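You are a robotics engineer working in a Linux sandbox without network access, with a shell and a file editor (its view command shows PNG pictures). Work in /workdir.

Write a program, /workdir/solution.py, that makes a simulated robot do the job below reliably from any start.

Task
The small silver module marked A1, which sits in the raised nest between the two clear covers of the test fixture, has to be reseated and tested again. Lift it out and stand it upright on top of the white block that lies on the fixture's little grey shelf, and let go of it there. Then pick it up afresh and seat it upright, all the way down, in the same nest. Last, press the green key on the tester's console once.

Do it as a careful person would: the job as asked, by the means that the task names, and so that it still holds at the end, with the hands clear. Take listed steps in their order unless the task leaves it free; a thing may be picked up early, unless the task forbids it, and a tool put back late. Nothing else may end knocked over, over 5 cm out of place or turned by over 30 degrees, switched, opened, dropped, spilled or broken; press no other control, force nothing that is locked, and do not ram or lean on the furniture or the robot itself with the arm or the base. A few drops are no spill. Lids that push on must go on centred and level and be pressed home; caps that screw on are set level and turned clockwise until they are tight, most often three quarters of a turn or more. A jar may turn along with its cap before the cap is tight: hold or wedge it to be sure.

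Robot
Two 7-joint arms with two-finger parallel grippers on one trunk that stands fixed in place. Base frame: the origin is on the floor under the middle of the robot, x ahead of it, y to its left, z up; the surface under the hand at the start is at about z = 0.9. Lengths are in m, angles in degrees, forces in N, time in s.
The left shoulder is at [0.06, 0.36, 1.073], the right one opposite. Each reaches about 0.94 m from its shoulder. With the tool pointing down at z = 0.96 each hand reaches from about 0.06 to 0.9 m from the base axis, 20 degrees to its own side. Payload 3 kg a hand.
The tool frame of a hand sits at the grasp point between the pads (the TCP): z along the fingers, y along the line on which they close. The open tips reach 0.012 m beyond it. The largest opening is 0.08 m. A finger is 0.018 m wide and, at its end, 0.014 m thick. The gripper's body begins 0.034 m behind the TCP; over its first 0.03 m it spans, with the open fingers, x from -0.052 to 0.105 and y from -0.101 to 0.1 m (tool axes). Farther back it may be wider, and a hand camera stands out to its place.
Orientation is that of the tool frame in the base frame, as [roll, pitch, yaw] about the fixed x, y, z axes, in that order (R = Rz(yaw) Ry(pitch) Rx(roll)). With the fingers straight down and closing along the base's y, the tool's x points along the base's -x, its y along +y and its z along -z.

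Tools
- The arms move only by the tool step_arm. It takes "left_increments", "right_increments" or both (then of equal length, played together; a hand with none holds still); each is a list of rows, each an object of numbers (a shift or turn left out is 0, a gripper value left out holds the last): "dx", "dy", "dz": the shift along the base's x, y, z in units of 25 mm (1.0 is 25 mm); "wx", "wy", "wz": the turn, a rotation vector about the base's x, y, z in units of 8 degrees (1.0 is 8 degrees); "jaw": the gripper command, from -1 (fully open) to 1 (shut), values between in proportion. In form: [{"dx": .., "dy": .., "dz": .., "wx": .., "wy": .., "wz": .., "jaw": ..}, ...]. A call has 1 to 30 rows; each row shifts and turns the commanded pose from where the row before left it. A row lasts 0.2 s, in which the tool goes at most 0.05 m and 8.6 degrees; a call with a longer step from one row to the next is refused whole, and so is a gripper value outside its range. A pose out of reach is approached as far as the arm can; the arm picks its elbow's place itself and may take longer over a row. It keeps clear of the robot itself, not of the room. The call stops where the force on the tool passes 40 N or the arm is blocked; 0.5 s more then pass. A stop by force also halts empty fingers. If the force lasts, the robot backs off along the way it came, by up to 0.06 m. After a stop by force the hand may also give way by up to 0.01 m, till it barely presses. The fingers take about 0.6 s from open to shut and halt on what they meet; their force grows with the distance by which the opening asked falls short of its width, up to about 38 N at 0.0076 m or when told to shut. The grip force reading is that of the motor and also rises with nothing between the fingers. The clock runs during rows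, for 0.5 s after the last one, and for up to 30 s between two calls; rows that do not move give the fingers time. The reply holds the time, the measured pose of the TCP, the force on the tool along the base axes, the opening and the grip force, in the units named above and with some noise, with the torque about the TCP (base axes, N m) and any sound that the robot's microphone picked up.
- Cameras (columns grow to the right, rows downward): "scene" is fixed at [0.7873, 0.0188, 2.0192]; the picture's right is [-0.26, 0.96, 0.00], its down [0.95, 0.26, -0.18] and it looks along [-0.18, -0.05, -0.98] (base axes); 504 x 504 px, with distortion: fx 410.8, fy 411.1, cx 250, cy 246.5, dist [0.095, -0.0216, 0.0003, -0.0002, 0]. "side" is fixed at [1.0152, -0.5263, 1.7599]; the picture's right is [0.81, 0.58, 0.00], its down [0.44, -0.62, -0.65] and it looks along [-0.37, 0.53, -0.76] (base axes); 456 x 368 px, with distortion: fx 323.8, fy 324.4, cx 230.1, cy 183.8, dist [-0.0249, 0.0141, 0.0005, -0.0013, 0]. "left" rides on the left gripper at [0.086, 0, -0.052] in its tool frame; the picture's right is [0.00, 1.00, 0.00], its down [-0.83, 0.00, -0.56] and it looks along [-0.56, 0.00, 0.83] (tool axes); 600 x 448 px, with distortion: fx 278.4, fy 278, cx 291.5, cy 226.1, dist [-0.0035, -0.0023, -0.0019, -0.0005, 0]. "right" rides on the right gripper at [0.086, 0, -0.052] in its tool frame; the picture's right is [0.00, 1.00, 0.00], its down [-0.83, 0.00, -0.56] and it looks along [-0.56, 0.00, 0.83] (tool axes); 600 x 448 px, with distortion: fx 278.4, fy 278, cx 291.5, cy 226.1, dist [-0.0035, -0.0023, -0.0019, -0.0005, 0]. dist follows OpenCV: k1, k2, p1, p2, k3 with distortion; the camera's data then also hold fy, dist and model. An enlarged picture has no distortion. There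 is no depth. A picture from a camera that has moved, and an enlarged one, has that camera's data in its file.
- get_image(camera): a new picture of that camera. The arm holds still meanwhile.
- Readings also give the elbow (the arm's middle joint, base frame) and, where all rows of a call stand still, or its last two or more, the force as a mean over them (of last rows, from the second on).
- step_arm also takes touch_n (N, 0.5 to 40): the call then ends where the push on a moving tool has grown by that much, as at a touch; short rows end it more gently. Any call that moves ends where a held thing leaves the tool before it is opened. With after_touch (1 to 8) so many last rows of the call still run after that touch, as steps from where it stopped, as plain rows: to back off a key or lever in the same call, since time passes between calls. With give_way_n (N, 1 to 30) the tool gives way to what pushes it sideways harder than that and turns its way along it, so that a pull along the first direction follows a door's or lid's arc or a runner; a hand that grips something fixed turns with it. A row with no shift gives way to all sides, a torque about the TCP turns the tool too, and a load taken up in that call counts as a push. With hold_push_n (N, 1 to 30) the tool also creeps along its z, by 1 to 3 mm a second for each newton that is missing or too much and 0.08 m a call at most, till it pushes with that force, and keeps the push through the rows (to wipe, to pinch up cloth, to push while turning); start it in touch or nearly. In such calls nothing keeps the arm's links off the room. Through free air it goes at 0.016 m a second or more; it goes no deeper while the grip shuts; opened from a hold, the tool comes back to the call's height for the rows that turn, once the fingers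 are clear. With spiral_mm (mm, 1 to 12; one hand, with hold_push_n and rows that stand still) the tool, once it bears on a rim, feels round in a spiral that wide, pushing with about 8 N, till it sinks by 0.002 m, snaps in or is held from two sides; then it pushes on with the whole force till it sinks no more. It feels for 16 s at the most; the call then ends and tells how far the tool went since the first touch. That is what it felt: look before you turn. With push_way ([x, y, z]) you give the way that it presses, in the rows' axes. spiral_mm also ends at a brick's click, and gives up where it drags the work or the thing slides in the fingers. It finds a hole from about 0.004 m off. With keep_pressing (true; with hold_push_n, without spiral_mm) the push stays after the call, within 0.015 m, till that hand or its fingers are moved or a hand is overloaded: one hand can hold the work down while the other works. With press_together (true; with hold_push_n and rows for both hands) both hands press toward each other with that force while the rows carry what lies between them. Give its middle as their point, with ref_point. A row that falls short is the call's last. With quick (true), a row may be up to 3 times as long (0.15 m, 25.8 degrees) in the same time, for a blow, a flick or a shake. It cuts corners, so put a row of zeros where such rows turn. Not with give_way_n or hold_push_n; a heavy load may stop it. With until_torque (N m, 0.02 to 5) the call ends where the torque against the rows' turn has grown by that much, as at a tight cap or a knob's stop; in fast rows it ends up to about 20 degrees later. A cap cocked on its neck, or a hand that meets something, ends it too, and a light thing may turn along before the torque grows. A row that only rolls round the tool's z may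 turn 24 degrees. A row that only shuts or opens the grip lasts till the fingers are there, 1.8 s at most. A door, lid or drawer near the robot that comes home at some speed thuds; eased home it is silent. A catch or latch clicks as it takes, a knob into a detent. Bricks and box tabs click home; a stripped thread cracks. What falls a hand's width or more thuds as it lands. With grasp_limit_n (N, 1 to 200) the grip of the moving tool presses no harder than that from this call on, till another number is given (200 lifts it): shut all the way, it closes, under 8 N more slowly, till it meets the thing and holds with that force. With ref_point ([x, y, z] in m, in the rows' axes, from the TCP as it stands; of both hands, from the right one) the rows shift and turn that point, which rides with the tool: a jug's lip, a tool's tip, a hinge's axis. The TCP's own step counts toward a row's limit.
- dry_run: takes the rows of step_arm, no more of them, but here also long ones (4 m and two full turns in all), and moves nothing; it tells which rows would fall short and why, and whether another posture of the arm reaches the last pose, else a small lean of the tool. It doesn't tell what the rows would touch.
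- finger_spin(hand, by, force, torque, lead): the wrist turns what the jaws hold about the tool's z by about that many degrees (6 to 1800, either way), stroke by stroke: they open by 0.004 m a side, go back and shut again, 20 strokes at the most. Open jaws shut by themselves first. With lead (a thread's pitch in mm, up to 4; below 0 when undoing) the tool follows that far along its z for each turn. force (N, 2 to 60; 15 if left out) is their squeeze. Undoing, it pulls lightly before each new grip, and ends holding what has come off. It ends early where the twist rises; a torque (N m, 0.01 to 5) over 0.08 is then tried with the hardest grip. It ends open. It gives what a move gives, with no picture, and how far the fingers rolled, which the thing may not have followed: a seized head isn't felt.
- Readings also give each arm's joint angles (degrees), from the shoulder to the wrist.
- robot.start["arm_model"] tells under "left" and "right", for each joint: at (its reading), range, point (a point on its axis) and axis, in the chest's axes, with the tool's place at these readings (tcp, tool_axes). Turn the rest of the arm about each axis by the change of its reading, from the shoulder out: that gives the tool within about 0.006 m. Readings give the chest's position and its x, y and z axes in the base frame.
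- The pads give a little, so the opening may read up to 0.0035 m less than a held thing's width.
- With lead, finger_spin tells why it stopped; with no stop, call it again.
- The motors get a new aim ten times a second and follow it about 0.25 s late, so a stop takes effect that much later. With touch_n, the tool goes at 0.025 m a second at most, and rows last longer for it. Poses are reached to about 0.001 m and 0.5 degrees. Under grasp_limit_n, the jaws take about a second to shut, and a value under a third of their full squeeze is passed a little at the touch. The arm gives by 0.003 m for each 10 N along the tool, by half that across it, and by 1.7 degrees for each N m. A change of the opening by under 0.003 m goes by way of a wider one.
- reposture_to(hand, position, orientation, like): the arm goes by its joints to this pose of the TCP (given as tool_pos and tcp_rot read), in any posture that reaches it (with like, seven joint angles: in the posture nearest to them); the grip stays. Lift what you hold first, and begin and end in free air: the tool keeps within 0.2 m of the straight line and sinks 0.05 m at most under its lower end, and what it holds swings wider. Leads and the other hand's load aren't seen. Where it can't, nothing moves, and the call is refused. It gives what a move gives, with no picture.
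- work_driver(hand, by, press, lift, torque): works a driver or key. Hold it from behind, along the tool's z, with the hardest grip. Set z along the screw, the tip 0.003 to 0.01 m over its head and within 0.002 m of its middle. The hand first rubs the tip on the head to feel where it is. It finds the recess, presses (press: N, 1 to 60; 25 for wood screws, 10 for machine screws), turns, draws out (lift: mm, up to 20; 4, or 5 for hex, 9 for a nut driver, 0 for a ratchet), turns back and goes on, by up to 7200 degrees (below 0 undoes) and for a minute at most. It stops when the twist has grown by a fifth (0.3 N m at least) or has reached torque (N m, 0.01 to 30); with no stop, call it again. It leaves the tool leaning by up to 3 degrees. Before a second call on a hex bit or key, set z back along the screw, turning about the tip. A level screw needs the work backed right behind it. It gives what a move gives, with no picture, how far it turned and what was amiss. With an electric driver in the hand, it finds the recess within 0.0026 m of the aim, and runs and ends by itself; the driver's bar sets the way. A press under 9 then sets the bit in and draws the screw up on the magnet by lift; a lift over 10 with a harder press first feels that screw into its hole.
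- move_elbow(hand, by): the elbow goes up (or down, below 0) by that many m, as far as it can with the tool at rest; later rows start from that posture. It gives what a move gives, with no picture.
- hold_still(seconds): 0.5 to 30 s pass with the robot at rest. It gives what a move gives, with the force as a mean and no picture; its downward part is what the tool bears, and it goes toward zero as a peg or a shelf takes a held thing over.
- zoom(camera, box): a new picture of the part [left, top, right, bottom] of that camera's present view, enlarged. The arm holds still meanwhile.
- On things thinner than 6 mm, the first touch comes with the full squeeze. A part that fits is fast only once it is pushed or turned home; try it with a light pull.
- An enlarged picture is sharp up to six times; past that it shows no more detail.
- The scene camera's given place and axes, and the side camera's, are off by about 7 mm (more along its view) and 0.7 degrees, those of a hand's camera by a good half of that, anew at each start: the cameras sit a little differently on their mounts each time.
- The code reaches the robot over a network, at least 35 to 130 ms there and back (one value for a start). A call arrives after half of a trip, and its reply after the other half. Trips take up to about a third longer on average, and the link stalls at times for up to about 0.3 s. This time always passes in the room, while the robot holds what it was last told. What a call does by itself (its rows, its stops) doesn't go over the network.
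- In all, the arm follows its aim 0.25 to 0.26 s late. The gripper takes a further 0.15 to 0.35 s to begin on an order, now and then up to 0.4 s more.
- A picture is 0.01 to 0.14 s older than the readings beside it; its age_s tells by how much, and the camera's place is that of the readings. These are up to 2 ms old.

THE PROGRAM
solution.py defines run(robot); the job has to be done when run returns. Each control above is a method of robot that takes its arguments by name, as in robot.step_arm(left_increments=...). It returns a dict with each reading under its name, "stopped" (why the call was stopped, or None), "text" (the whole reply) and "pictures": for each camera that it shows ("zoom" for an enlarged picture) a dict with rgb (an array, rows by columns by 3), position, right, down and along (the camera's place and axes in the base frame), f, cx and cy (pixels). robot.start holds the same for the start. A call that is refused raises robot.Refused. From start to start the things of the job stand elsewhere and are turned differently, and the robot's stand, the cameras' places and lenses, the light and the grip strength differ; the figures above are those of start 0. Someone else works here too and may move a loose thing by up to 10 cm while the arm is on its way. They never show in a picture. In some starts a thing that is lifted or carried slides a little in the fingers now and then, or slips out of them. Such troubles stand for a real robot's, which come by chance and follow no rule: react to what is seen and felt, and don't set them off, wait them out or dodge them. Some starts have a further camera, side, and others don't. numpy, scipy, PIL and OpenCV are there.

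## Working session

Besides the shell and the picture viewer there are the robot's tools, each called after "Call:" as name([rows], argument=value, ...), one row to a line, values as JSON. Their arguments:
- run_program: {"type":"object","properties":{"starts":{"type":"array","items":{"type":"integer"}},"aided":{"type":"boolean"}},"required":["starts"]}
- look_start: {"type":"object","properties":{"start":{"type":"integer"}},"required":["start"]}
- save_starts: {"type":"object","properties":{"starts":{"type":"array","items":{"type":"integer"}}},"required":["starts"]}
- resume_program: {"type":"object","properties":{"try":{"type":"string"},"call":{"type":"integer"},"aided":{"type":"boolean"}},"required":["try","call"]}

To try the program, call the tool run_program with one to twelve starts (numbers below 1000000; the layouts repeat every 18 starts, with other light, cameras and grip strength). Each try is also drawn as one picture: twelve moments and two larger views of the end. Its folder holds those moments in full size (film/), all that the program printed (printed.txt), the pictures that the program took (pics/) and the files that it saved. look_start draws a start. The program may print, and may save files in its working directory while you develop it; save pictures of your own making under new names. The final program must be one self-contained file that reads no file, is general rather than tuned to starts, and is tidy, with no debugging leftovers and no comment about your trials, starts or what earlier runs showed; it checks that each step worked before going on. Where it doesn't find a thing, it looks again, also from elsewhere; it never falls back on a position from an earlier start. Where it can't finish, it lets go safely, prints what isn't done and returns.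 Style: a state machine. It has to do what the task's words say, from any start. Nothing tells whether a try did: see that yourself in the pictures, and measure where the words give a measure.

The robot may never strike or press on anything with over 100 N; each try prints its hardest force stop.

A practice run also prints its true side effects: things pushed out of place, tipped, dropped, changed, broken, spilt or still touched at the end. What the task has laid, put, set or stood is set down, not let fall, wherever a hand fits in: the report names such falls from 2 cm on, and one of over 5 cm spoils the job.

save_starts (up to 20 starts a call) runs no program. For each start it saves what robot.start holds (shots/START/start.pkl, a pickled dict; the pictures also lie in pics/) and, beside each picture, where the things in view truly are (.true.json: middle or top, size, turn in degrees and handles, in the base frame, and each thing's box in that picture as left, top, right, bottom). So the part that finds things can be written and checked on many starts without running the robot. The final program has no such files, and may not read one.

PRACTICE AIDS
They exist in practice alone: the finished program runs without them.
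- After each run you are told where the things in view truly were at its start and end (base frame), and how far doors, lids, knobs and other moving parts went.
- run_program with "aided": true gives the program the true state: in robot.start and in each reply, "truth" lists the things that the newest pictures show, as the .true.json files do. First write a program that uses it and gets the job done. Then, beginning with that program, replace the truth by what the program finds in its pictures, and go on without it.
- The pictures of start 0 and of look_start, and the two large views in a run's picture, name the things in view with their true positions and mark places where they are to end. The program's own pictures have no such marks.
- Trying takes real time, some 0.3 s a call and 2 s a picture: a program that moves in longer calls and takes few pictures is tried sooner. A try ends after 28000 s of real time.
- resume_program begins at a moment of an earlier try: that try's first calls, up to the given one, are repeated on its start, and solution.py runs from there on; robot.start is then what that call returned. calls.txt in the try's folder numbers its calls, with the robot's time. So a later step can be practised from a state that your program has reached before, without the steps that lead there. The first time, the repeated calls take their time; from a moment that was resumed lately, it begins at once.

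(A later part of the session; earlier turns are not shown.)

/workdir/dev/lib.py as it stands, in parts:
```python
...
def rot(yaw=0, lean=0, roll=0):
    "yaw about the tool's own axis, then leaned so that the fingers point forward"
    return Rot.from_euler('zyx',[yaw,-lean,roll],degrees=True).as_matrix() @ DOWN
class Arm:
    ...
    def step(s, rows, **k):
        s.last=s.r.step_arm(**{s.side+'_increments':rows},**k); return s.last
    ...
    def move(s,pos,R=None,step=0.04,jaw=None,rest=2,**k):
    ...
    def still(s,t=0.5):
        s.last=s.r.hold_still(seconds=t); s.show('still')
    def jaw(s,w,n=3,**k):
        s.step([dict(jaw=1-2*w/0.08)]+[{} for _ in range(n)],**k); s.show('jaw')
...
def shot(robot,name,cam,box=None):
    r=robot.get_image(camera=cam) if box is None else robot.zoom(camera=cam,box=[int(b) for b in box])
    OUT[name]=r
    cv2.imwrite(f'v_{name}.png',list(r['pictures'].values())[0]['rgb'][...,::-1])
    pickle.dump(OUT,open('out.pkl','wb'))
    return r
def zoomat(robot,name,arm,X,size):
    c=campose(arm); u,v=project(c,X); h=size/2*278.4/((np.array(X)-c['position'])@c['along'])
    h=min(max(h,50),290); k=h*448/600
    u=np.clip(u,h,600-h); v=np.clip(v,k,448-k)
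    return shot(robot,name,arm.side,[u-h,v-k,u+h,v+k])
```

Call:
run_program(starts=[0])

```text
start 0: the program ran to its end; ended at 44 s after 41 calls; force stops 0; side effects: none; picture: runs/003_start0/film.png
truly, at the start (base frame, m): small silver module middle [0.848, -0.329, 0.96], turned 90.0 degrees; white setting block middle [0.649, -0.179, 0.964], turned 90.0 degrees; green test key middle [0.792, 0.315, 0.963], slid to -0.0 (shut 0.0, open 0.004); small silver module middle [0.647, 0.218, 0.918], turned 87.0 degrees; small silver module middle [0.647, 0.273, 0.918], turned 89.0 degrees
truly, at the end (base frame, m): small silver module middle [0.848, -0.329, 0.96], turned 90.0 degrees; white setting block middle [0.649, -0.179, 0.964], turned 90.0 degrees; green test key middle [0.792, 0.315, 0.963], slid to -0.0 (shut 0.0, open 0.004); green earth wire middle [0.882, -0.366, 0.958]; programming cover middle [0.837, -0.432, 0.933], turned to -0.0 degrees (shut 0.0, open 100.0); insulation test cover middle [0.835, -0.226, 0.932], turned to -0.0 degrees (shut 0.0, open 100.0); test probe middle [0.925, -0.329, 0.941], slid to -0.0 (shut 0.0, open 0.012); insulation test pin bed middle [0.835, -0.232, 0.911], slid to -0.0 (shut 0.0, open 0.002); programming pin bed middle [0.835, -0.432, 0.911], slid to -0.0 (shut 0.0, open 0.002); small flanged bush middle [0.795, -0.505, 0.915], turned 90.0 degrees; long steel shim middle [0.908, -0.182, 0.903], turned 88.0 degrees; short steel shim middle [0.914, -0.485, 0.903], turned 93.0 degrees; left clamp lever middle [0.845, -0.566, 0.954], turned to -0.0 degrees (shut 0.0, open 59.0); white packing strip middle [0.845, -0.525, 0.903], turned 90.0 degrees; white spacer middle [0.788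, -0.533, 0.905], turned 98.0 degrees; left clamp bar middle [0.845, -0.541, 0.916], turned to -1.7 degrees (shut -3.0, open 90.0)
truly, parts that move: green test key slides from 0 (shut) to 4 (open) mm: -0 at the start, -0 to -0 on the way, -0 at the end; programming cover turns from 0 (shut) to 100 (open) degrees: -0 at the start, -0 to -0 on the way, -0 at the end; insulation test cover turns from 0 (shut) to 100 (open) degrees: -0 at the start, -0 to -0 on the way, -0 at the end; test probe slides from 0 (shut) to 12 (open) mm: -0 at the start, -0 to -0 on the way, -0 at the end; left clamp lever turns from 0 (shut) to 59 (open) degrees: -0 at the start, -0 to -0 on the way, -0 at the end; left clamp bar turns from -3 (shut) to 90 (open) degrees: -1.7 at the start, -1.7 to -1.7 on the way, -1.7 at the end; right clamp lever turns from 0 (shut) to 59 (open) degrees: -0 at the start, -0 to -0 on the way, -0 at the end; insulation test pin bed slides from 0 (shut) to 2 (open) mm: -0 at the start, -0 to -0 on the way, -0 at the end
.1, 13.6, 72.5, -11.0, 54.5, -82.5]
move t 14.2 [ 0.848 -0.329  1.015] err [ 1.3 -0.2 -0.5] [-0.1 -0.1  0. ] None F [-0.4, -0.2, 0.5] T [-0.01, 0.01, 0.02] op 0.0801 0.1 [-6.0, 43.9, 13.2, 65.1, -10.9, 61.9, -83.0]
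move t 15.8 [ 0.848 -0.329  1.06 ] err [ 2.6  2.4 -0.6] [-0.1  0.2 -0. ] None F [-0.6, 0.3, -0.7] T [0.02, 0.01, 0.0] op 0.0801 0.0 [-6.7, 38.0, 13.5, 70.9, -11.2, 55.4, -82.2]
move t 18.2 [ 0.82  -0.329  1.08 ] err [ 0.7 -0.1  0.7] [0.  0.  0.1] None F [-1.2, 0.2, -0.8] T [0.0, 0.03, -0.02] op 0.0801 0.0 [-14.1, 31.3, 21.7, 80.1, -14.8, 54.1, -125.0]
move t 20.7 [ 0.82  -0.329  1.08 ] err [-0.3 -0.6  0. ] [-0.1  0.  -0. ] None F [0.9, 0.4, -0.4] T [-0.04, 0.01, -0.02] op 0.0801 0.1 [-19.3, 32.4, 28.7, 80.4, -19.7, 54.5, -167.4]
move t 22.3 [ 0.848 -0.329  1.02 ] err [-0.9  1.2  1.5] [-0.1  0.  -0.1] None F [-0.8, 0.4, 0.4] T [0.01, 0.04, 0.03] op 0.0801 0.0 [-16.4, 40.6, 26.5, 75.5, -22.6, 51.5, -166.4]
move t 23.9 [ 0.82  -0.329  1.08 ] err [-1.9  1.1 -0.2] [-0.1  0.  -0.1] None F [0.5, -0.1, 0.4] T [0.0, 0.0, 0.01] op 0.0801 0.1 [-19.3, 32.1, 28.8, 80.9, -19.7, 54.4, -167.2]
move t 27.5 [ 0.82  -0.329  1.08 ] err [1.  0.  1.3] [ 0.1  0.1 -0.1] None F [-0.5, -0.4, -0.5] T [-0.01, 0.04, -0.01] op 0.0801 0.1 [-8.7, 30.4, 14.5, 80.1, -10.0, 53.7, -82.3]
move t 31.0 [ 0.82  -0.329  1.08 ] err [ 0.3 -0.4  0.6] [-0.   0.1  0.1] None F [0.1, -1.0, 0.0] T [-0.03, 0.0, 0.0] op 0.0801 0.1 [2.1, 29.5, 0.5, 80.5, -1.1, 53.0, 2.8]
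move t 33.4 [ 0.848 -0.329  1.06 ] err [0.7 0.6 0.3] [-0.3 -0.1 -0. ] None F [-0.3, 0.5, 0.5] T [0.0, 0.06, 0.02] op 0.0801 0.0 [7.2, 36.7, -6.7, 72.3, 3.8, 54.2, 45.6]
move t 35.9 [ 0.848 -0.329  1.06 ] err [-0.3  0.4  0.3] [ 0.2  0.  -0. ] None F [0.7, -0.8, 0.8] T [-0.02, 0.01, 0.0] op 0.0801 0.0 [12.1, 37.1, -13.8, 72.4, 9.7, 54.5, 87.8]
move t 37.3 [ 0.848 -0.329  1.02 ] err [-0.6 -0.9  1.1] [ 0.3 -0.1 -0. ] None F [-0.1, 0.7, 0.5] T [0.03, -0.01, 0.03] op 0.0801 0.0 [10.6, 43.2, -13.1, 65.4, 10.1, 62.3, 87.8]
move t 38.8 [ 0.8   -0.329  1.08 ] err [-2.  -1.5  1.5] [ 0.  -0.2  0.1] None F [0.2, -0.8, -0.2] T [0.03, 0.03, -0.01] op 0.0801 0.1 [14.8, 25.5, -15.0, 87.8, 7.6, 50.4, 88.1]
move t 42.4 [ 0.8   -0.329  1.08 ] err [ 0.1 -0.1 -0.1] [-0.   0.2  0.1] None F [-0.2, -0.3, -0.5] T [0.01, -0.01, 0.01] op 0.0801 0.0 [3.6, 25.4, -1.3, 87.0, -0.2, 50.7, 2.5]
move t 44.3 [ 0.8   -0.329  1.1  ] err [ 0.4 -0.9 -0.3] [0.  0.3 0. ] None F [0.4, -0.3, -0.2] T [-0.03, 0.02, 0.0] op 0.0801 0.1 [5.5, 17.9, -3.6, 108.8, -3.8, 8.7, 5.9]
```

```bash
cd /workdir; head -12 runs/003_start0/printed.txt; cat > dev/mont.py <<'EOF'
import sys, cv2, numpy as np
def mont(files,out,cols=3,size=(600,448)):
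    ims=[]
    for f in files:
        im=cv2.imread(f) if isinstance(f,str) else f
        c=np.zeros((size[1],size[0],3),np.uint8)
        k=min(size[0]/im.shape[1],size[1]/im.shape[0])
        if abs(k-1)>0.01: im=cv2.resize(im,None,fx=k,fy=k,interpolation=cv2.INTER_AREA if k<1 else cv2.INTER_CUBIC)
        im=im[:size[1],:size[0]]
        c[:im.shape[0],:im.shape[1]]=im
        if isinstance(f,str): cv2.putText(c,'/'.join(f.split('/')[-3:])[-34:],(4,14),0,0.5,(0,255,255),1)
        ims.append(c)
    while len(ims)%cols: ims.append(np.zeros_like(ims[0]))
    cv2.imwrite(out,np.vstack([np.hstack(ims[i:i+cols]) for i in range(0,len(ims),cols)]))
if __name__=='__main__':
    mont(sys.argv[3:],sys.argv[1],int(sys.argv[2]))
EOF
python3 dev/mont.py pics/m1.png 3 runs/003_start0/v_?z.png; python3 dev/mont.py pics/m2.png 3 runs/003_start0/v_{b,c,d,e,f,h,i,e_side,f_side}.png
```

```text
move t 2.9 [ 0.8   -0.329  1.1  ] err [ 0.3 -1.5  1.1] [-0.2  0.3  0.1] None F [0.5, -0.3, -0.7] T [-0.02, 0.01, 0.02] op 0.0801 0.1 [3.3, 26.0, -1.1, 82.3, -0.3, 57.1, 2.3]
still t 4.0 [ 0.8   -0.329  1.1  ] err [ 0.1 -1.3  1.5] [-0.2  0.2  0.1] None F [1.0, -0.1, 0.1] T [-0.01, 0.02, 0.02] op 0.0801 0.1 [3.3, 25.9, -1.1, 82.4, -0.4, 56.9, 2.3]
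still t 5.0 [ 0.8   -0.329  1.1  ] err [ 0.1 -1.2  1.5] [-0.2  0.2  0.1] None F [0.4, 0.2, -0.3] T [-0.02, -0.01, 0.01] op 0.0801 0.0 [3.3, 25.9, -1.1, 82.4, -0.4, 56.9, 2.3]
move t 6.7 [ 0.848 -0.329  1.01 ] err [1.4 0.6 1. ] [-0.2  0.1  0.1] None F [-0.1, 0.6, 0.1] T [0.03, -0.02, 0.02] op 0.0801 0.0 [3.1, 38.8, -1.0, 75.7, -0.2, 48.7, 2.4]
still t 7.8 [ 0.848 -0.329  1.01 ] err [1.3 0.5 1.1] [-0.2  0.2  0.1] None F [0.0, 1.0, 0.6] T [0.01, 0.01, -0.02] op 0.0801 0.0 [3.1, 38.7, -1.0, 75.8, -0.2, 48.7, 2.4]
move t 9.2 [ 0.848 -0.329  1.06 ] err [1.1 0.3 0.8] [-0.2  0.2  0.1] None F [0.5, -0.1, 0.9] T [0.01, -0.03, -0.01] op 0.0801 0.0 [3.1, 36.8, -1.0, 71.6, -0.2, 54.8, 2.3]
move t 12.8 [ 0.848 -0.329  1.06 ] err [-0.2 -0.4 -0.6] [-0.1 -0.1  0. ] None F [0.4, -0.2, 0.0] T [0.0, -0.03, -0.01] op 0.0801 0.1 [-7.2, 37.1, 13.6, 72.5, -11.0, 54.5, -82.5]
move t 14.2 [ 0.848 -0.329  1.015] err [ 1.3 -0.2 -0.5] [-0.1 -0.1  0. ] None F [-0.4, -0.2, 0.5] T [-0.01, 0.01, 0.02] op 0.0801 0.1 [-6.0, 43.9, 13.2, 65.1, -10.9, 61.9, -83.0]
move t 15.8 [ 0.848 -0.329  1.06 ] err [ 2.6  2.4 -0.6] [-0.1  0.2 -0. ] None F [-0.6, 0.3, -0.7] T [0.02, 0.01, 0.0] op 0.0801 0.0 [-6.7, 38.0, 13.5, 70.9, -11.2, 55.4, -82.2]
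move t 18.2 [ 0.82  -0.329  1.08 ] err [ 0.7 -0.1  0.7] [0.  0.  0.1] None F [-1.2, 0.2, -0.8] T [0.0, 0.03, -0.02] op 0.0801 0.0 [-14.1, 31.3, 21.7, 80.1, -14.8, 54.1, -125.0]
move t 20.7 [ 0.82  -0.329  1.08 ] err [-0.3 -0.6  0. ] [-0.1  0.  -0. ] None F [0.9, 0.4, -0.4] T [-0.04, 0.01, -0.02] op 0.0801 0.1 [-19.3, 32.4, 28.7, 80.4, -19.7, 54.5, -167.4]
move t 22.3 [ 0.848 -0.329  1.02 ] err [-0.9  1.2  1.5] [-0.1  0.  -0.1] None F [-0.8, 0.4, 0.4] T [0.01, 0.04, 0.03] op 0.0801 0.0 [-16.4, 40.6, 26.5, 75.5, -22.6, 51.5, -166.4]
```

View /workdir/pics/m1.png

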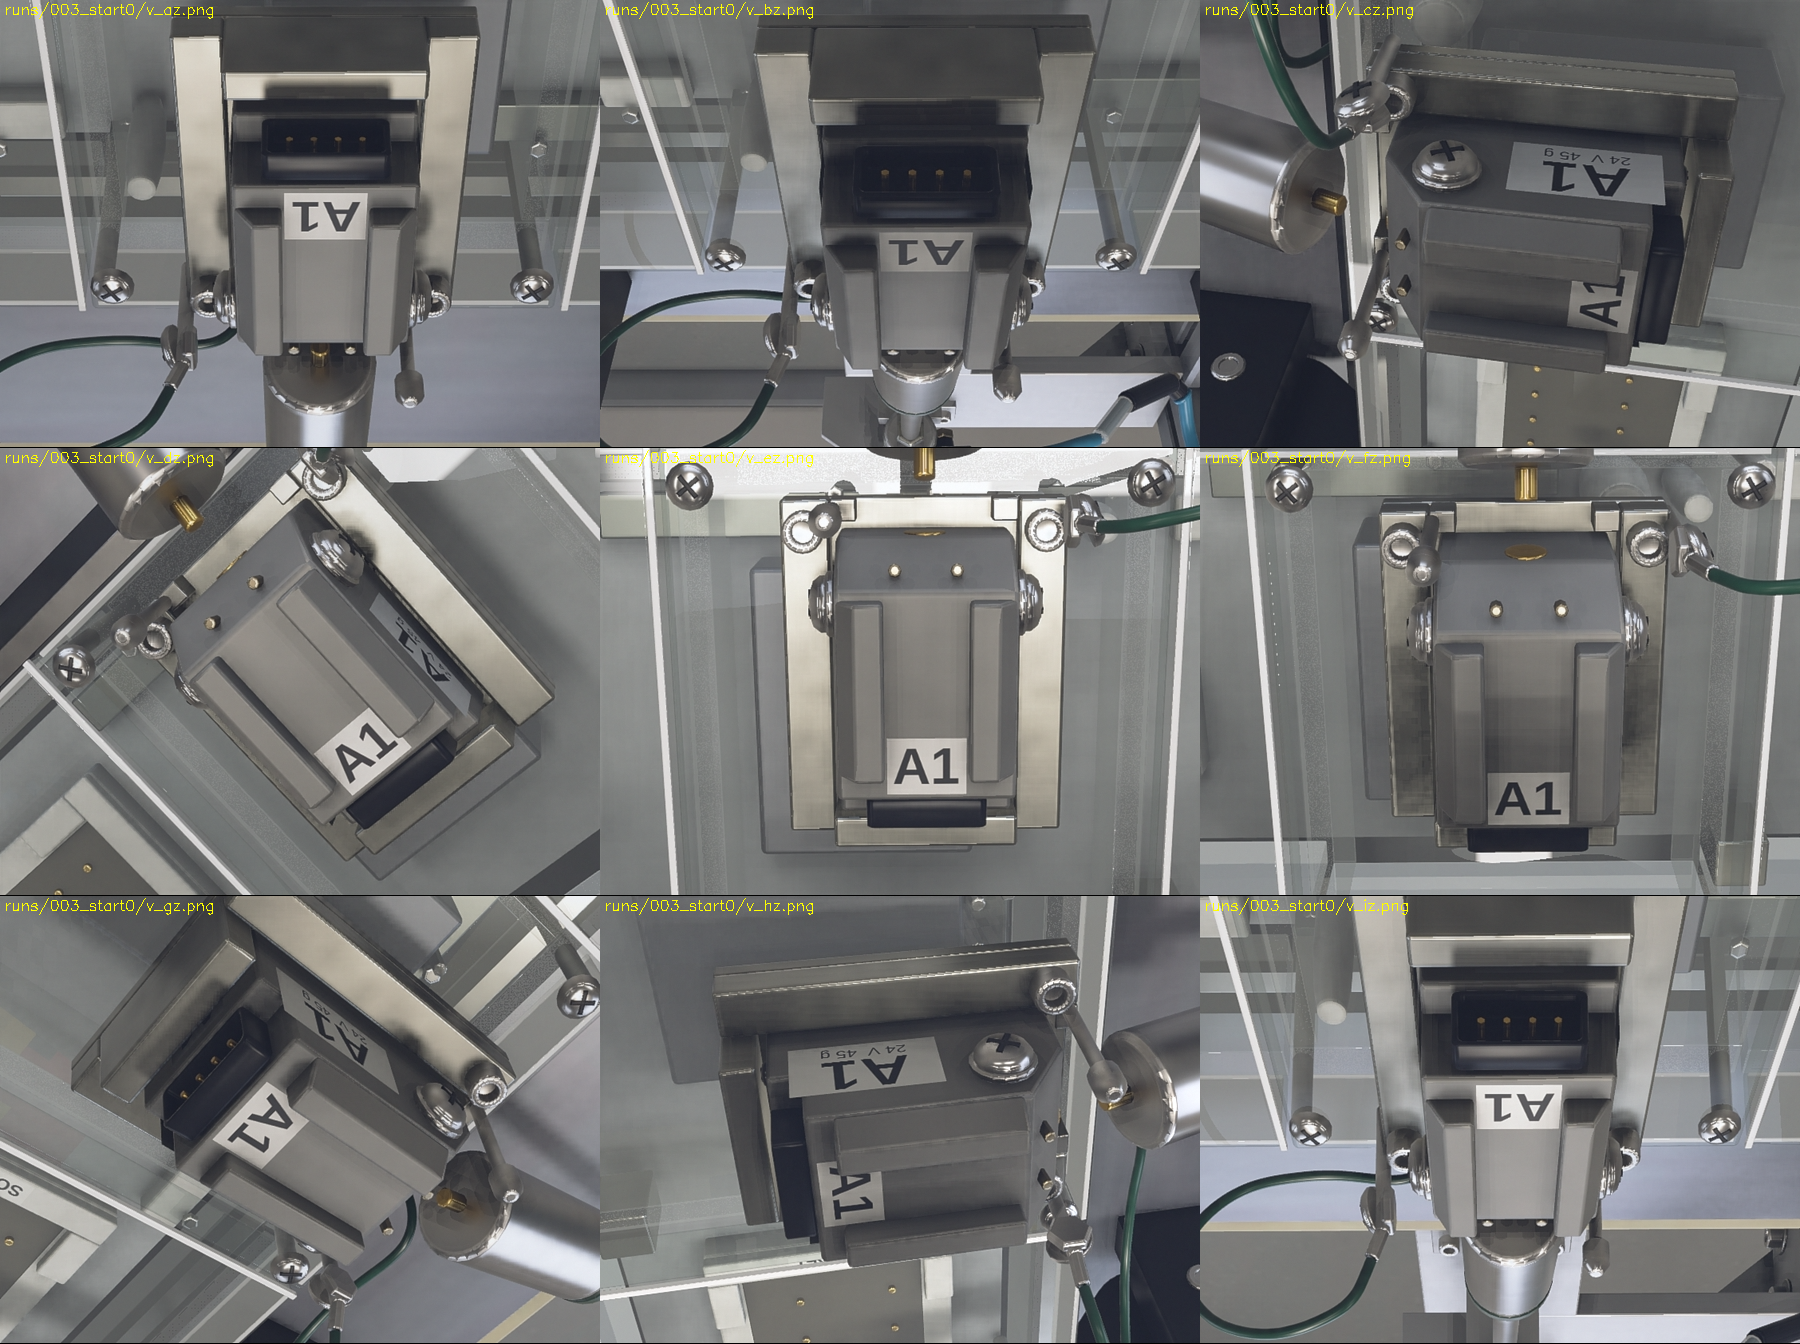

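View /workdir/pics/m2.png

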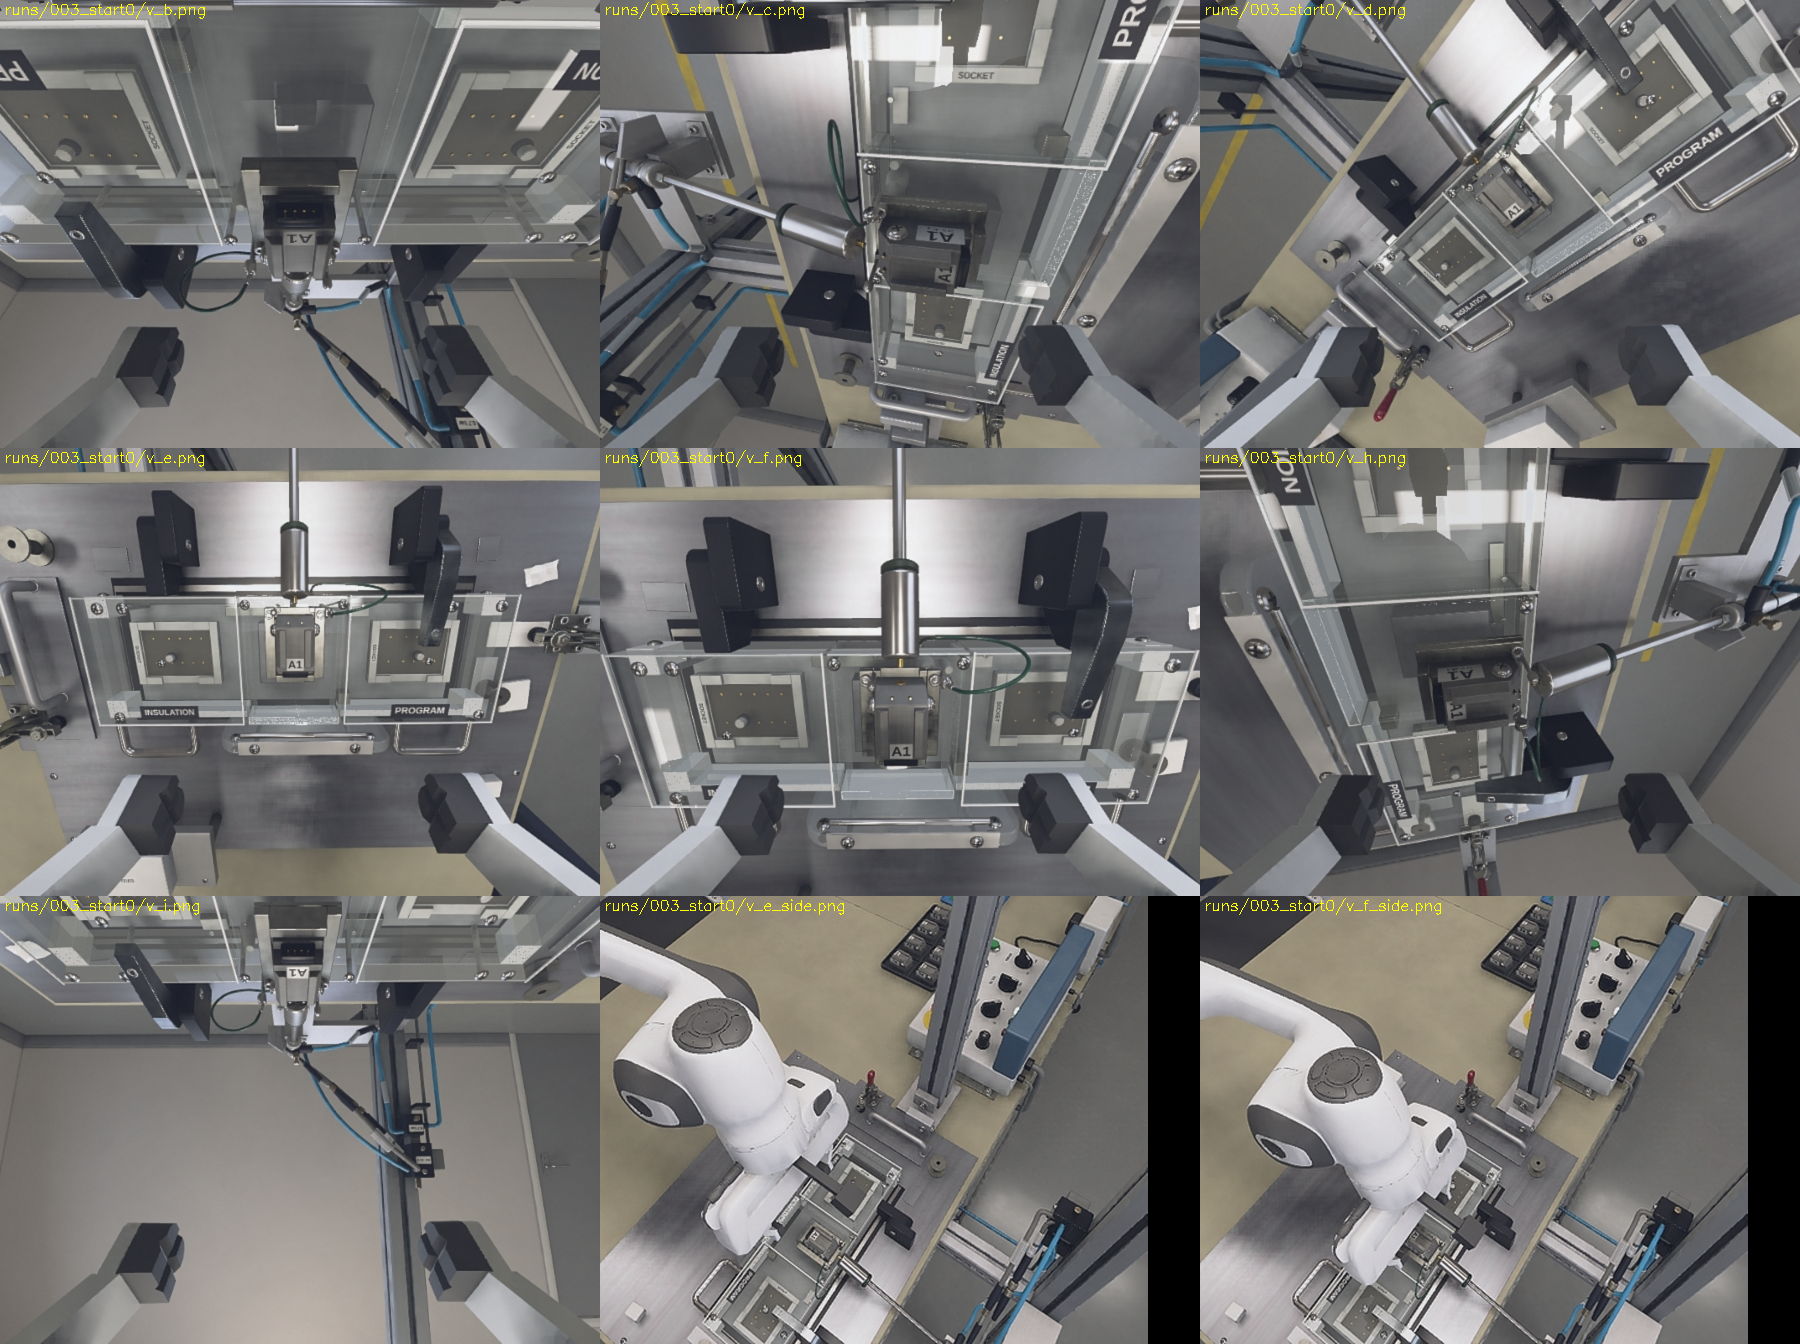

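```bash
cd /workdir; cat > dev/crop.py <<'EOF'
import sys, cv2, numpy as np
def crop(f,box,k=3):
    im=cv2.imread(f) if isinstance(f,str) else f
    l,t,r,b=box
    c=cv2.resize(im[t:b,l:r],None,fx=k,fy=k,interpolation=cv2.INTER_CUBIC)
    c=np.clip(255*(c/255.)**0.75,0,255).astype(np.uint8)
    for x in range((l+19)//20*20,r,20):
        X=int((x-l+.5)*k); cv2.line(c,(X,0),(X,8),(0,255,255),1); cv2.putText(c,str(x),(X-12,20),0,0.38,(0,255,255),1)
        for y in range((t+19)//20*20,b,20):
            Y=int((y-t+.5)*k); cv2.circle(c,(X,Y),1,(0,0,255),-1)
    for y in range((t+19)//20*20,b,20):
        Y=int((y-t+.5)*k); cv2.line(c,(0,Y),(8,Y),(0,255,255),1); cv2.putText(c,str(y),(10,Y+4),0,0.38,(0,255,255),1)
    return c
if __name__=='__main__':
    cv2.imwrite(sys.argv[1],crop(sys.argv[2],[int(a) for a in sys.argv[3:7]],float(sys.argv[7])))
EOF
cat > dev/cal.py <<'EOF'
import pickle, numpy as np, cv2
from scipy.optimize import least_squares
from scipy.spatial.transform import Rotation as Rot
O=pickle.load(open('runs/003_start0/out.pkl','rb'))
P={k:list(v['pictures'].values())[0] for k,v in O.items()}
def T(col,row,pts): return {k:(u-600*col,v-448*row) for k,(u,v) in pts.items()}
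obs={
'az':T(0,0,dict(BR=(284,193),BL=(367,194),TL=(365,240),TR=(285,239),sR=(112,292),sL=(532,293),pR=(294,351),pL=(351,351))),
'bz':T(1,0,dict(BR=(878,233),BL=(973,233),TL=(969,273),TR=(881,272),sR=(724,260),sL=(1116,261))),
'dz':T(0,1,dict(BL=(353,797),BR=(412,748),TR=(374,708),TL=(315,756),pL=(211,623),pR=(253,582),sL=(72,665))),
'ez':T(1,1,dict(TL=(887,738),TR=(966,738),BR=(966,794),BL=(887,794),pL=(894,570),pR=(957,570),sL=(689,484),sR=(1152,481))),
'fz':T(2,1,dict(TL=(1488,773),TR=(1569,773),BR=(1568,823),BL=(1489,823),pL=(1496,609),pR=(1561,609),sL=(1289,490),sR=(1753,486))),
'gz':T(0,2,dict(BL=(262,1080),BR=(213,1139),TL=(309,1113),TR=(259,1170),sL=(580,1000),sR=(290,1271))),
'iz':T(2,2,dict(BR=(1476,1085),BL=(1563,1085),TL=(1560,1129),TR=(1477,1129),sR=(1310,1131),sL=(1720,1133),pR=(1487,1224),pL=(1545,1224))),
'hz':T(1,2,dict(pL=(1050,1137),pR=(1047,1185))),
'cz':T(2,0,dict(pR=(1400,245),pL=(1400,291),sL=(1378,320))),
}
def cam(p,c):
    A=np.array([p['right'],p['down'],p['along']]).T
    return p['position']+A@c[:3], A@Rot.from_rotvec(c[3:6]).as_matrix()
def proj(p,c,X):
    o,A=cam(p,c); d=(np.asarray(X)-o)@A
    return np.stack([p['cx']+p['f']*d[...,0]/d[...,2],p['cy']+p.get('fy',p['f'])*d[...,1]/d[...,2]],-1)
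names=sorted({n for o in obs.values() for n in o})
def res(x):
    X=dict(zip(names,x[6:].reshape(-1,3)))
    return np.concatenate([proj(P[k],x,X[n])-uv for k,o in obs.items() for n,uv in o.items()])
def tri(o,c=None):
    c=CAL if c is None else c
    r=least_squares(lambda X:np.concatenate([proj(P[k],c,X)-uv for k,uv in o.items()]),[0.848,-0.329,0.96])
    return np.round((r.x-[0.848,-0.329,0.946])*1000,2), np.round(r.fun,1)
r=least_squares(res,np.r_[np.zeros(6),np.tile([0.848,-0.329,0.96],len(names))],loss='soft_l1')
CAL=r.x[:6]
if __name__=='__main__':
    print(np.round(r.x[:3]*1000,2),np.degrees(r.x[3:6]),np.sqrt(np.mean(r.fun**2)))
    for n,X in zip(names,r.x[6:].reshape(-1,3)): print(n,np.round((X-[0.848,-0.329,0.946])*1000,2))
    print(np.round(r.fun,1))
EOF
python3 dev/cal.py
```

```text
[-2.67 -1.62  9.81] [-0.1586291  -0.13940877  0.25396739] 1.2448570925730666
BL [-14.14   5.19  24.85]
BR [-14.1   -5.82  24.8 ]
TL [-6.24  5.2  24.98]
TR [-6.31 -5.78 25.01]
pL [16.8   3.91 23.43]
pR [16.75 -4.58 23.41]
sL [26.61 34.42 -0.08]
sR [ 26.53 -34.45  -0.31]
[ 0.1  0.2  0.6 -0.8  0.5 -0.5 -0.3  0.3  0.1 -2.6 -0.1 -2.3 -0.2 -0.5
 -0.  -0.2  0.6 -1.1 -0.8 -1.  -0.7 -1.6 -0.6 -0.7  0.6 -0.2 -0.  -0.1
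 -0.8 -1.1 -0.6 -0.6 -1.3 -2.  -1.3 -1.  -2.6 -0.2 -0.6 -0.  -0.5  1.2
 -0.9  2.2 -0.2  2.2 -0.3 -0.1 -0.1  0.8 -0.2 -0.1  0.3 -0.2  0.4  1.5
  0.7  1.6  0.4  0.8  1.6  0.8  1.8  0.3 -0.   1.3  0.8 -0.   2.1 -0.2
  0.7 -1.4  1.9 -0.7  3.8  1.8 -1.3  0.4  5.   1.6  0.8 -1.   1.   1.4
  0.6 -0.2  0.6  0.4 -0.  -0.  -0.4 -0.   0.9  0.3  0.9  1.8 -0.1 -1.1
  1.2 -0.8 -2.2 -0.8 -1.9 -0.2 -1.9  0.2 -1.6  1.9 -0.6  3.  -1.6  1.5]
```

```bash
cd /workdir; cat > dev/t1.py <<'EOF'
import sys; sys.path.insert(0,'dev')
from cal import *
off=dict(az=(0,0),bz=(600,0),cz=(1200,0),dz=(0,448),ez=(600,448),fz=(1200,448),gz=(0,896),hz=(600,896),iz=(1200,896),
 b=(0,0),c=(600,0),d=(1200,0),e=(0,448),f=(600,448),h=(1200,448),i=(0,896))
def t(name,**o):
    print(name,*tri({k:(u-off[k][0],v-off[k][1]) for k,(u,v) in o.items()}))
t('side wall R front outer top',ez=(1060,826),az=(172,38),dz=(553,700),bz=(755,57))
t('side wall L front outer top',ez=(791,826),az=(477,37),bz=(1095,56),hz=(717,997))
t('front wall top outer R',ez=(1016,843),az=(225,73),bz=(810,100),dz=(514,745))
t('front wall top outer L',ez=(839,843),az=(428,73),bz=(1042,100),gz=(235,940))
t('front wall top inner R',ez=(1016,818),az=(227,99),bz=(813,123),dz=(499,727))
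t('pin L top',ez=(825,521),fz=(1422,569),dz=(124,636),az=(410,398),hz=(1113,1093),gz=(510,1196))
t('earth screw',ez=(1088,520),fz=(1691,553),az=(178,350),cz=(1360,105))
t('cap screw L',ez=(801,532),fz=(1401,548),hz=(1055,993),gz=(487,1089))
t('probe tip',ez=(925,479),fz=(1526,499),dz=(197,526),cz=(1345,205))
t('mod screw L',gz=(452,1095),hz=(1005,1043),ez=(810,604))
t('mod screw R',dz=(355,552),cz=(1452,152),ez=(1043,602))
t('ridge L back inner',ez=(882,602),fz=(1481,645),dz=(203,657))
t('ridge L front inner',ez=(882,781),fz=(1484,822),dz=(333,790))
t('ridge R back inner',ez=(972,602),fz=(1577,645),dz=(277,601))
t('ridge R front inner',ez=(972,781),fz=(1574,822),dz=(417,734))
t('conn front top R',ez=(985,826),dz=(455,756),az=(265,152),fz=(1587,850))
t('gold pad',ez=(925,532),fz=(1525,552),dz=(226,564))
t('hook screw',e=(433,634),f=(1087,702),d=(1625,73),b=(78,234),h=(1491,799),i=(132,973))
t('black L screw',e=(182,545),f=(758,583),d=(1395,182),c=(830,294))
t('black R screw',e=(400,546),f=(1044,584),h=(1563,736),b=(181,255))
t('bar screw L',e=(254,748),f=(848,843),d=(1546,297))
t('bar screw R',e=(354,747),f=(957,842),d=(1640,240))
t('probe rear',e=(294,526),f=(900,567),d=(1436,108),c=(785,214))
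t('side label L',hz=(788,1050),gz=(277,968))
t('side label L2',hz=(936,1038),gz=(378,1053))
t('side label L3',hz=(945,1082),gz=(400,1099))
EOF
python3 dev/t1.py
```

```text
side wall R front outer top [-25.17 -20.96   6.32] [-2.4  1.6 -0.3  2.2  0.2 -1.6 -0.7 -1.5]
side wall L front outer top [-24.79  20.25   5.88] [ 2.   0.2  0.9  3.5 -1.7 -0.8 -2.5 -2.5]
front wall top outer R [-25.13 -13.74  13.94] [-1.   0.4 -1.4  0.8 -0.7 -1.  -1.5  0.4]
front wall top outer L [-24.64  13.16  13.51] [-3.2 -2.4  0.5  1.9 -0.4 -0.6 -3.9  0.3]
front wall top inner R [-21.4  -13.72  14.06] [-0.6  2.  -2.3 -0.9 -0.7 -0.1 -3.8 -0.5]
pin L top [23.59 12.83 27.15] [-1.  -0.1  1.8  0.6 -1.6 -1.2 -0.3  2.3 -2.  -0.3 -0.2 -1.6]
earth screw [ 22.47 -22.31  17.54] [-2.3  1.4  3.9 -2.2  0.8 -0.5  0.4  1.1]
cap screw L [20.52 17.33  9.08] [-0.1  0.2  0.1 -1.4 -2.3  0.8  1.6  0.5]
probe tip [27.78 -0.28 10.58] [-1.3  0.7  0.5 -0.   0.6 -0.1 -1.1 -0.2]
mod screw L [11.63 15.71 17.33] [ 0.7  2.7 -3.2 -1.4 -0.1 -1.4]
mod screw R [ 10.76 -16.46  17.36] [-1.2 -4.3 -1.  -0.2 -2.2  5.3]
ridge L back inner [13.78  5.76 28.49] [-2.6 -3.9  1.2  2.2  2.3  0.4]
ridge L front inner [-11.28   5.68  28.19] [ 0.6  0.8  0.9 -1.5 -0.9  1.6]
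ridge R back inner [12.84 -6.27 26.16] [-1.3  0.   0.4  0.7  0.2 -1.1]
ridge R front inner [-13.17  -6.89  24.55] [ 1.3  6.   3.6 -5.8 -4.1  3. ]
conn front top R [-19.42  -8.58  22.93] [-0.7 -0.1 -1.3  3.  -2.3 -0.2  1.  -1.7]
gold pad [20.92 -0.23 12.93] [-1.2 -1.   1.6 -0.2  0.5  1.1]
hook screw [  7.4  -96.32   9.41] [ 1.7 -0.6  0.5  1.7  0.1 -0.5  0.6 -0.1 -0.3 -0.7  1.5 -0.7]
black L screw [ 68.69  79.89 -24.31] [ 3.  -0.1 -1.3 -1.  -0.7  1.8  0.8 -0.2]
black R screw [ 66.72 -77.31 -17.66] [ 1.6 -1.1 -3.1 -0.7 -1.4  1.9 -0.9  0.2]
bar screw L [-78.53  30.67  14.14] [ 0.5 -0.1 -0.2 -0.1 -0.1  0.3]
bar screw R [-88.24 -42.96   1.95] [-6.6  2.5  9.3 -4.8 -1.7  5.1]
probe rear [76.3  -0.78 -5.83] [ 0.8  1.5  0.7 -3.2  1.4 -0.8  2.1  2.6]
side label L [-16.13  12.31   8.82] [ 0.1  0.2  0.  -0.2]
side label L2 [ 4.41 10.51  6.57] [-0.2 -0.3 -0.   0.3]
side label L3 [ 3.67 12.32 20.51] [ 0.8  1.2  0.1 -1.4]
```

```bash
cd /workdir; cat >> dev/lib.py <<'EOF'
def settle(A,pos,R=None,tol=0.0002,n=4):
    pos=np.array(pos,float)
    for i in range(n):
        e=pos-A.pos
        if np.linalg.norm(e)<tol: break
        rows=A.rows(A.cp+e,None)+[{},{}]
        A.step(rows)
        print('   settle',np.round((A.pos-pos)*1000,2),'cmd off',np.round((A.cp-pos)*1000,2),A.last[A.side+'_force'])
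def truth(robot,name,near):
    T=[t for t in robot.start['truth'] if t['name']==name] if isinstance(robot.start['truth'],list) else None
    return min(T,key=lambda t:np.linalg.norm(np.array(t['centre'])-near))
EOF
cat > dev/e3.py <<'EOF'
def run(robot):
    R=Arm(robot,'right')
    print(robot.start['truth'])
    M=np.array(truth(robot,'small silver module',[0.85,-0.33,0.96])['centre'])-[0,0,0.014]
    B=np.array(truth(robot,'white setting block',[0.65,-0.2,0.96])['centre'])+[0,0,0.009]
    G=np.array([-0.006,0,0.0225]); up=np.array([0,0,1.])
    def both(n,X):
        shot(robot,n,'right'); zoomat(robot,n+'z',R,X,0.08)
    Q=rot(180,17)
    R.move([0.68,-0.3,1.15],rot(90,10))
    R.move(M+[-0.03,0,0.13],Q,jaw=1-2*0.045/0.08); both('a',M+0.014*up)
    R.move(M+G+0.04*up,Q); settle(R,M+G+0.04*up); both('b',M+0.014*up)
    R.move(M+G,Q,step=0.01); settle(R,M+G); both('c',M+0.014*up)
    R.jaw(0,n=4); R.still(); both('d',M+0.014*up)
    for i in range(3):
        R.move(R.cp+0.004*up,None,step=0.004)
    R.move(M+G+0.045*up,Q,step=0.01); R.still(); both('e',R.pos)
    R.move(B+G+0.02*up,Q,step=0.03); both('f',R.pos)
    settle(R,B+G+0.01*up)
    r=R.move(R.cp-0.015*up,None,step=0.002,touch_n=3,rest=0); R.still()
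    R.jaw(0.045,n=4); both('g',B+0.014*up)
    R.move(R.cp+0.05*up,None,step=0.02); both('h',B+0.014*up)
    R.move(M+[-0.03,0,0.10],Q); both('i',M)
    R.move(M+G+0.03*up,Q); both('j',M)
    R.move(M+G+0.05*up,rot(90,17)); both('k',M)
    R.move(M+G+0.05*up,rot(0,17)); both('l',M)
EOF
cat dev/lib.py dev/e3.py > solution.py
```

```text
(no output)
```

Call:
run_program(starts=[5], aided=true)

```text
start 5: the program ran to its end; ended at 61 s after 56 calls; force stops 0; side effects: none; picture: runs/004_start5/film.png
truly, at the start (base frame, m): small silver module middle [0.898, -0.329, 0.96], turned 90.0 degrees; white setting block middle [0.698, -0.171, 0.964], turned 3.0 degrees; green test key middle [0.842, 0.315, 0.963], slid to -0.0 (shut 0.0, open 0.004); right clamp lever middle [0.815, -0.08, 0.957], turned to -0.0 degrees (shut 0.0, open 59.0); right clamp bar middle [0.815, -0.104, 0.917], turned to -1.0 degrees (shut -3.0, open 90.0); small silver module middle [0.681, 0.273, 0.918], turned 89.0 degrees; small silver module middle [0.681, 0.328, 0.918], turned 91.0 degrees; small silver module middle [0.681, 0.218, 0.918], turned 87.0 degrees; small silver module middle [0.681, 0.383, 0.918], turned 93.0 degrees; insulation test cover middle [0.885, -0.226, 0.932], turned to -0.0 degrees (shut 0.0, open 100.0)
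truly, at the end (base frame, m): small silver module middle [0.7, -0.171, 0.987], turned 90.0 degrees; white setting block middle [0.698, -0.171, 0.964], turned 3.0 degrees; green test key middle [0.842, 0.315, 0.963], slid to -0.0 (shut 0.0, open 0.004); green earth wire middle [0.932, -0.366, 0.958]; test probe middle [0.975, -0.329, 0.941], slid to -0.0 (shut 0.0, open 0.012); programming cover middle [0.887, -0.432, 0.933], turned to -0.0 degrees (shut 0.0, open 100.0); insulation test cover middle [0.885, -0.226, 0.932], turned to -0.0 degrees (shut 0.0, open 100.0); insulation test pin bed middle [0.885, -0.232, 0.911], slid to -0.0 (shut 0.0, open 0.002); programming pin bed middle [0.885, -0.432, 0.911], slid to -0.0 (shut 0.0, open 0.002); long steel shim middle [0.958, -0.182, 0.903], turned 88.0 degrees; short steel shim middle [0.964, -0.485, 0.903], turned 93.0 degrees; white packing strip middle [0.895, -0.525, 0.903], turned 90.0 degrees; crumpled tape scrap middle [0.945, -0.533, 0.904], turned 104.0 degrees; steel earthing plate middle [0.87, -0.115, 0.921], turned 90.0 degrees; large flanged bush middle [0.967, -0.124, 0.913], turned 90.0 degrees; left clamp lever middle [0.895, -0.566, 0.954], turned to -0.0 degrees (shut 0.0, open 59.0)
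truly, parts that move: green test key slides from 0 (shut) to 4 (open) mm: -0 at the start, -0 to -0 on the way, -0 at the end; right clamp lever turns from 0 (shut) to 59 (open) degrees: -0 at the start, -0 to -0 on the way, -0 at the end; right clamp bar turns from -3 (shut) to 90 (open) degrees: -1 at the start, -1 to -1 on the way, -1 at the end; insulation test cover turns from 0 (shut) to 100 (open) degrees: -0 at the start, -0 to -0 on the way, -0 at the end; programming cover turns from 0 (shut) to 100 (open) degrees: -0 at the start, -0 to -0 on the way, -0 at the end; test probe slides from 0 (shut) to 12 (open) mm: -0 at the start, -0 to -0 on the way, -0 at the end; left clamp lever turns from 0 (shut) to 59 (open) degrees: -0 at the start, -0 to -0 on the way, -0 at the end; left clamp bar turns from -3 (shut) to 90 (open) degrees: -1.7 at the start, -1.7 to -1.7 on the way, -1.7 at the end
 51.0, 9.8, 54.9, -9.6, 57.7, -174.3]
still t 32.6 [ 0.892  -0.329   1.0135] err [ 0.6 -0.3  0.4] [-0.1 -0.   0.2] None F [0.6, 0.6, -0.5] T [0.01, 0.02, -0.01] op 0.0244 40.3 [-3.1, 51.0, 9.8, 54.9, -9.6, 57.7, -174.3]
move t 35.8 [ 0.692  -0.171   1.0155] err [ 0.2 -1.1  1.2] [-0.1 -0.1  0.2] None F [-0.4, 0.2, -0.1] T [-0.03, 0.0, 0.02] op 0.0243 39.9 [6.9, 15.3, 10.9, 112.0, -12.9, 37.3, -154.0]
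   settle [-0.1  0.6  0.3] cmd off [-0.2  1.1 -1.2] [-0.6, -0.1, -1.3]
   settle [0.  0.6 0.4] cmd off [-0.1  0.5 -1.5] [0.3, 0.0, 0.3]
   settle [ 0.   0.4 -1. ] cmd off [-0.1 -0.1 -1.9] [0.2, -0.1, 0.0]
   settle [ 0.5 -0.1 -0.7] cmd off [-0.1 -0.5 -0.9] [0.4, -0.3, 0.4]
move t 43.1 [ 0.6919 -0.1715  0.9896] err [0.4 0.8 8.4] [-0.1 -0.1  0.2] stopped in row 7 (right hand): the force on the tool changed by as much as was asked; the commanded pose now lies on the row's line, as far along as the tool got F [-0.4, 0.0, 0.9] T [0.0, 0.0, 0.0] op 0.0243 40.1 [7.1, 16.9, 10.6, 112.7, -13.9, 35.0, -153.0]
t: 43.1 ["right joints allow a turn about the tool's z of: [310.0, -60.0]", "stopped in row 7 (right hand): the force on the tool changed by as much as was asked; the commanded pose now lies on the row's line, as far along as the tool got"]
still t 44.3 [ 0.6923 -0.1707  0.998 ] err [ 0.  -0.1  0. ] [0. 0. 0.] None F [0.0, 0.1, 0.3] T [0.0, -0.01, 0.0] op 0.0243 40.0 [7.1, 16.9, 10.6, 112.7, -13.9, 35.0, -153.0]
jaw t 46.3 [ 0.6923 -0.1707  0.998 ] err [ 0.  -0.1  0. ] [0. 0. 0.] None F [0.3, 0.4, -0.2] T [-0.01, -0.01, 0.02] op 0.0453 0.1 [7.1, 16.9, 10.6, 112.7, -13.9, 35.0, -153.0]
move t 48.3 [ 0.6923 -0.1707  1.048 ] err [-0.7 -1.2 -1.3] [0.1 0.  0. ] None F [0.0, -1.2, 0.2] T [0.0, -0.01, -0.01] op 0.0453 0.1 [6.3, 13.1, 11.7, 110.3, -11.7, 41.0, -155.1]
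move t 51.0 [ 0.868 -0.329  1.046] err [ 0.7 -0.4 -1.4] [-0.1  0.2 -0.2] None F [-0.4, 0.4, 0.1] T [0.03, -0.04, 0.0] op 0.0453 0.1 [-3.6, 42.7, 9.2, 64.6, -8.5, 56.5, -173.8]
move t 52.8 [ 0.892  -0.329   0.9985] err [-0.1 -0.4 -2.2] [-0.1  0.1 -0.2] None F [0.2, -0.9, -0.8] T [0.01, -0.05, -0.02] op 0.0453 0.0 [-2.8, 51.3, 8.9, 56.8, -9.2, 55.6, -173.9]
move t 56.8 [ 0.892  -0.329   1.0185] err [-0.6  0.1 -1.1] [-0.1  0.1 -0. ] None F [-1.1, 0.3, -0.1] T [-0.02, 0.01, 0.01] op 0.0453 0.0 [4.3, 50.2, -3.6, 55.1, 2.3, 57.8, -88.6]
move t 60.9 [ 0.892  -0.329   1.0185] err [-0.3 -0.5 -0.8] [-0.  -0.1 -0.1] None F [-0.2, 0.6, -0.3] T [-0.01, 0.04, -0.02] op 0.0453 0.0 [12.6, 51.5, -19.0, 55.1, 16.4, 58.5, -3.8]
```

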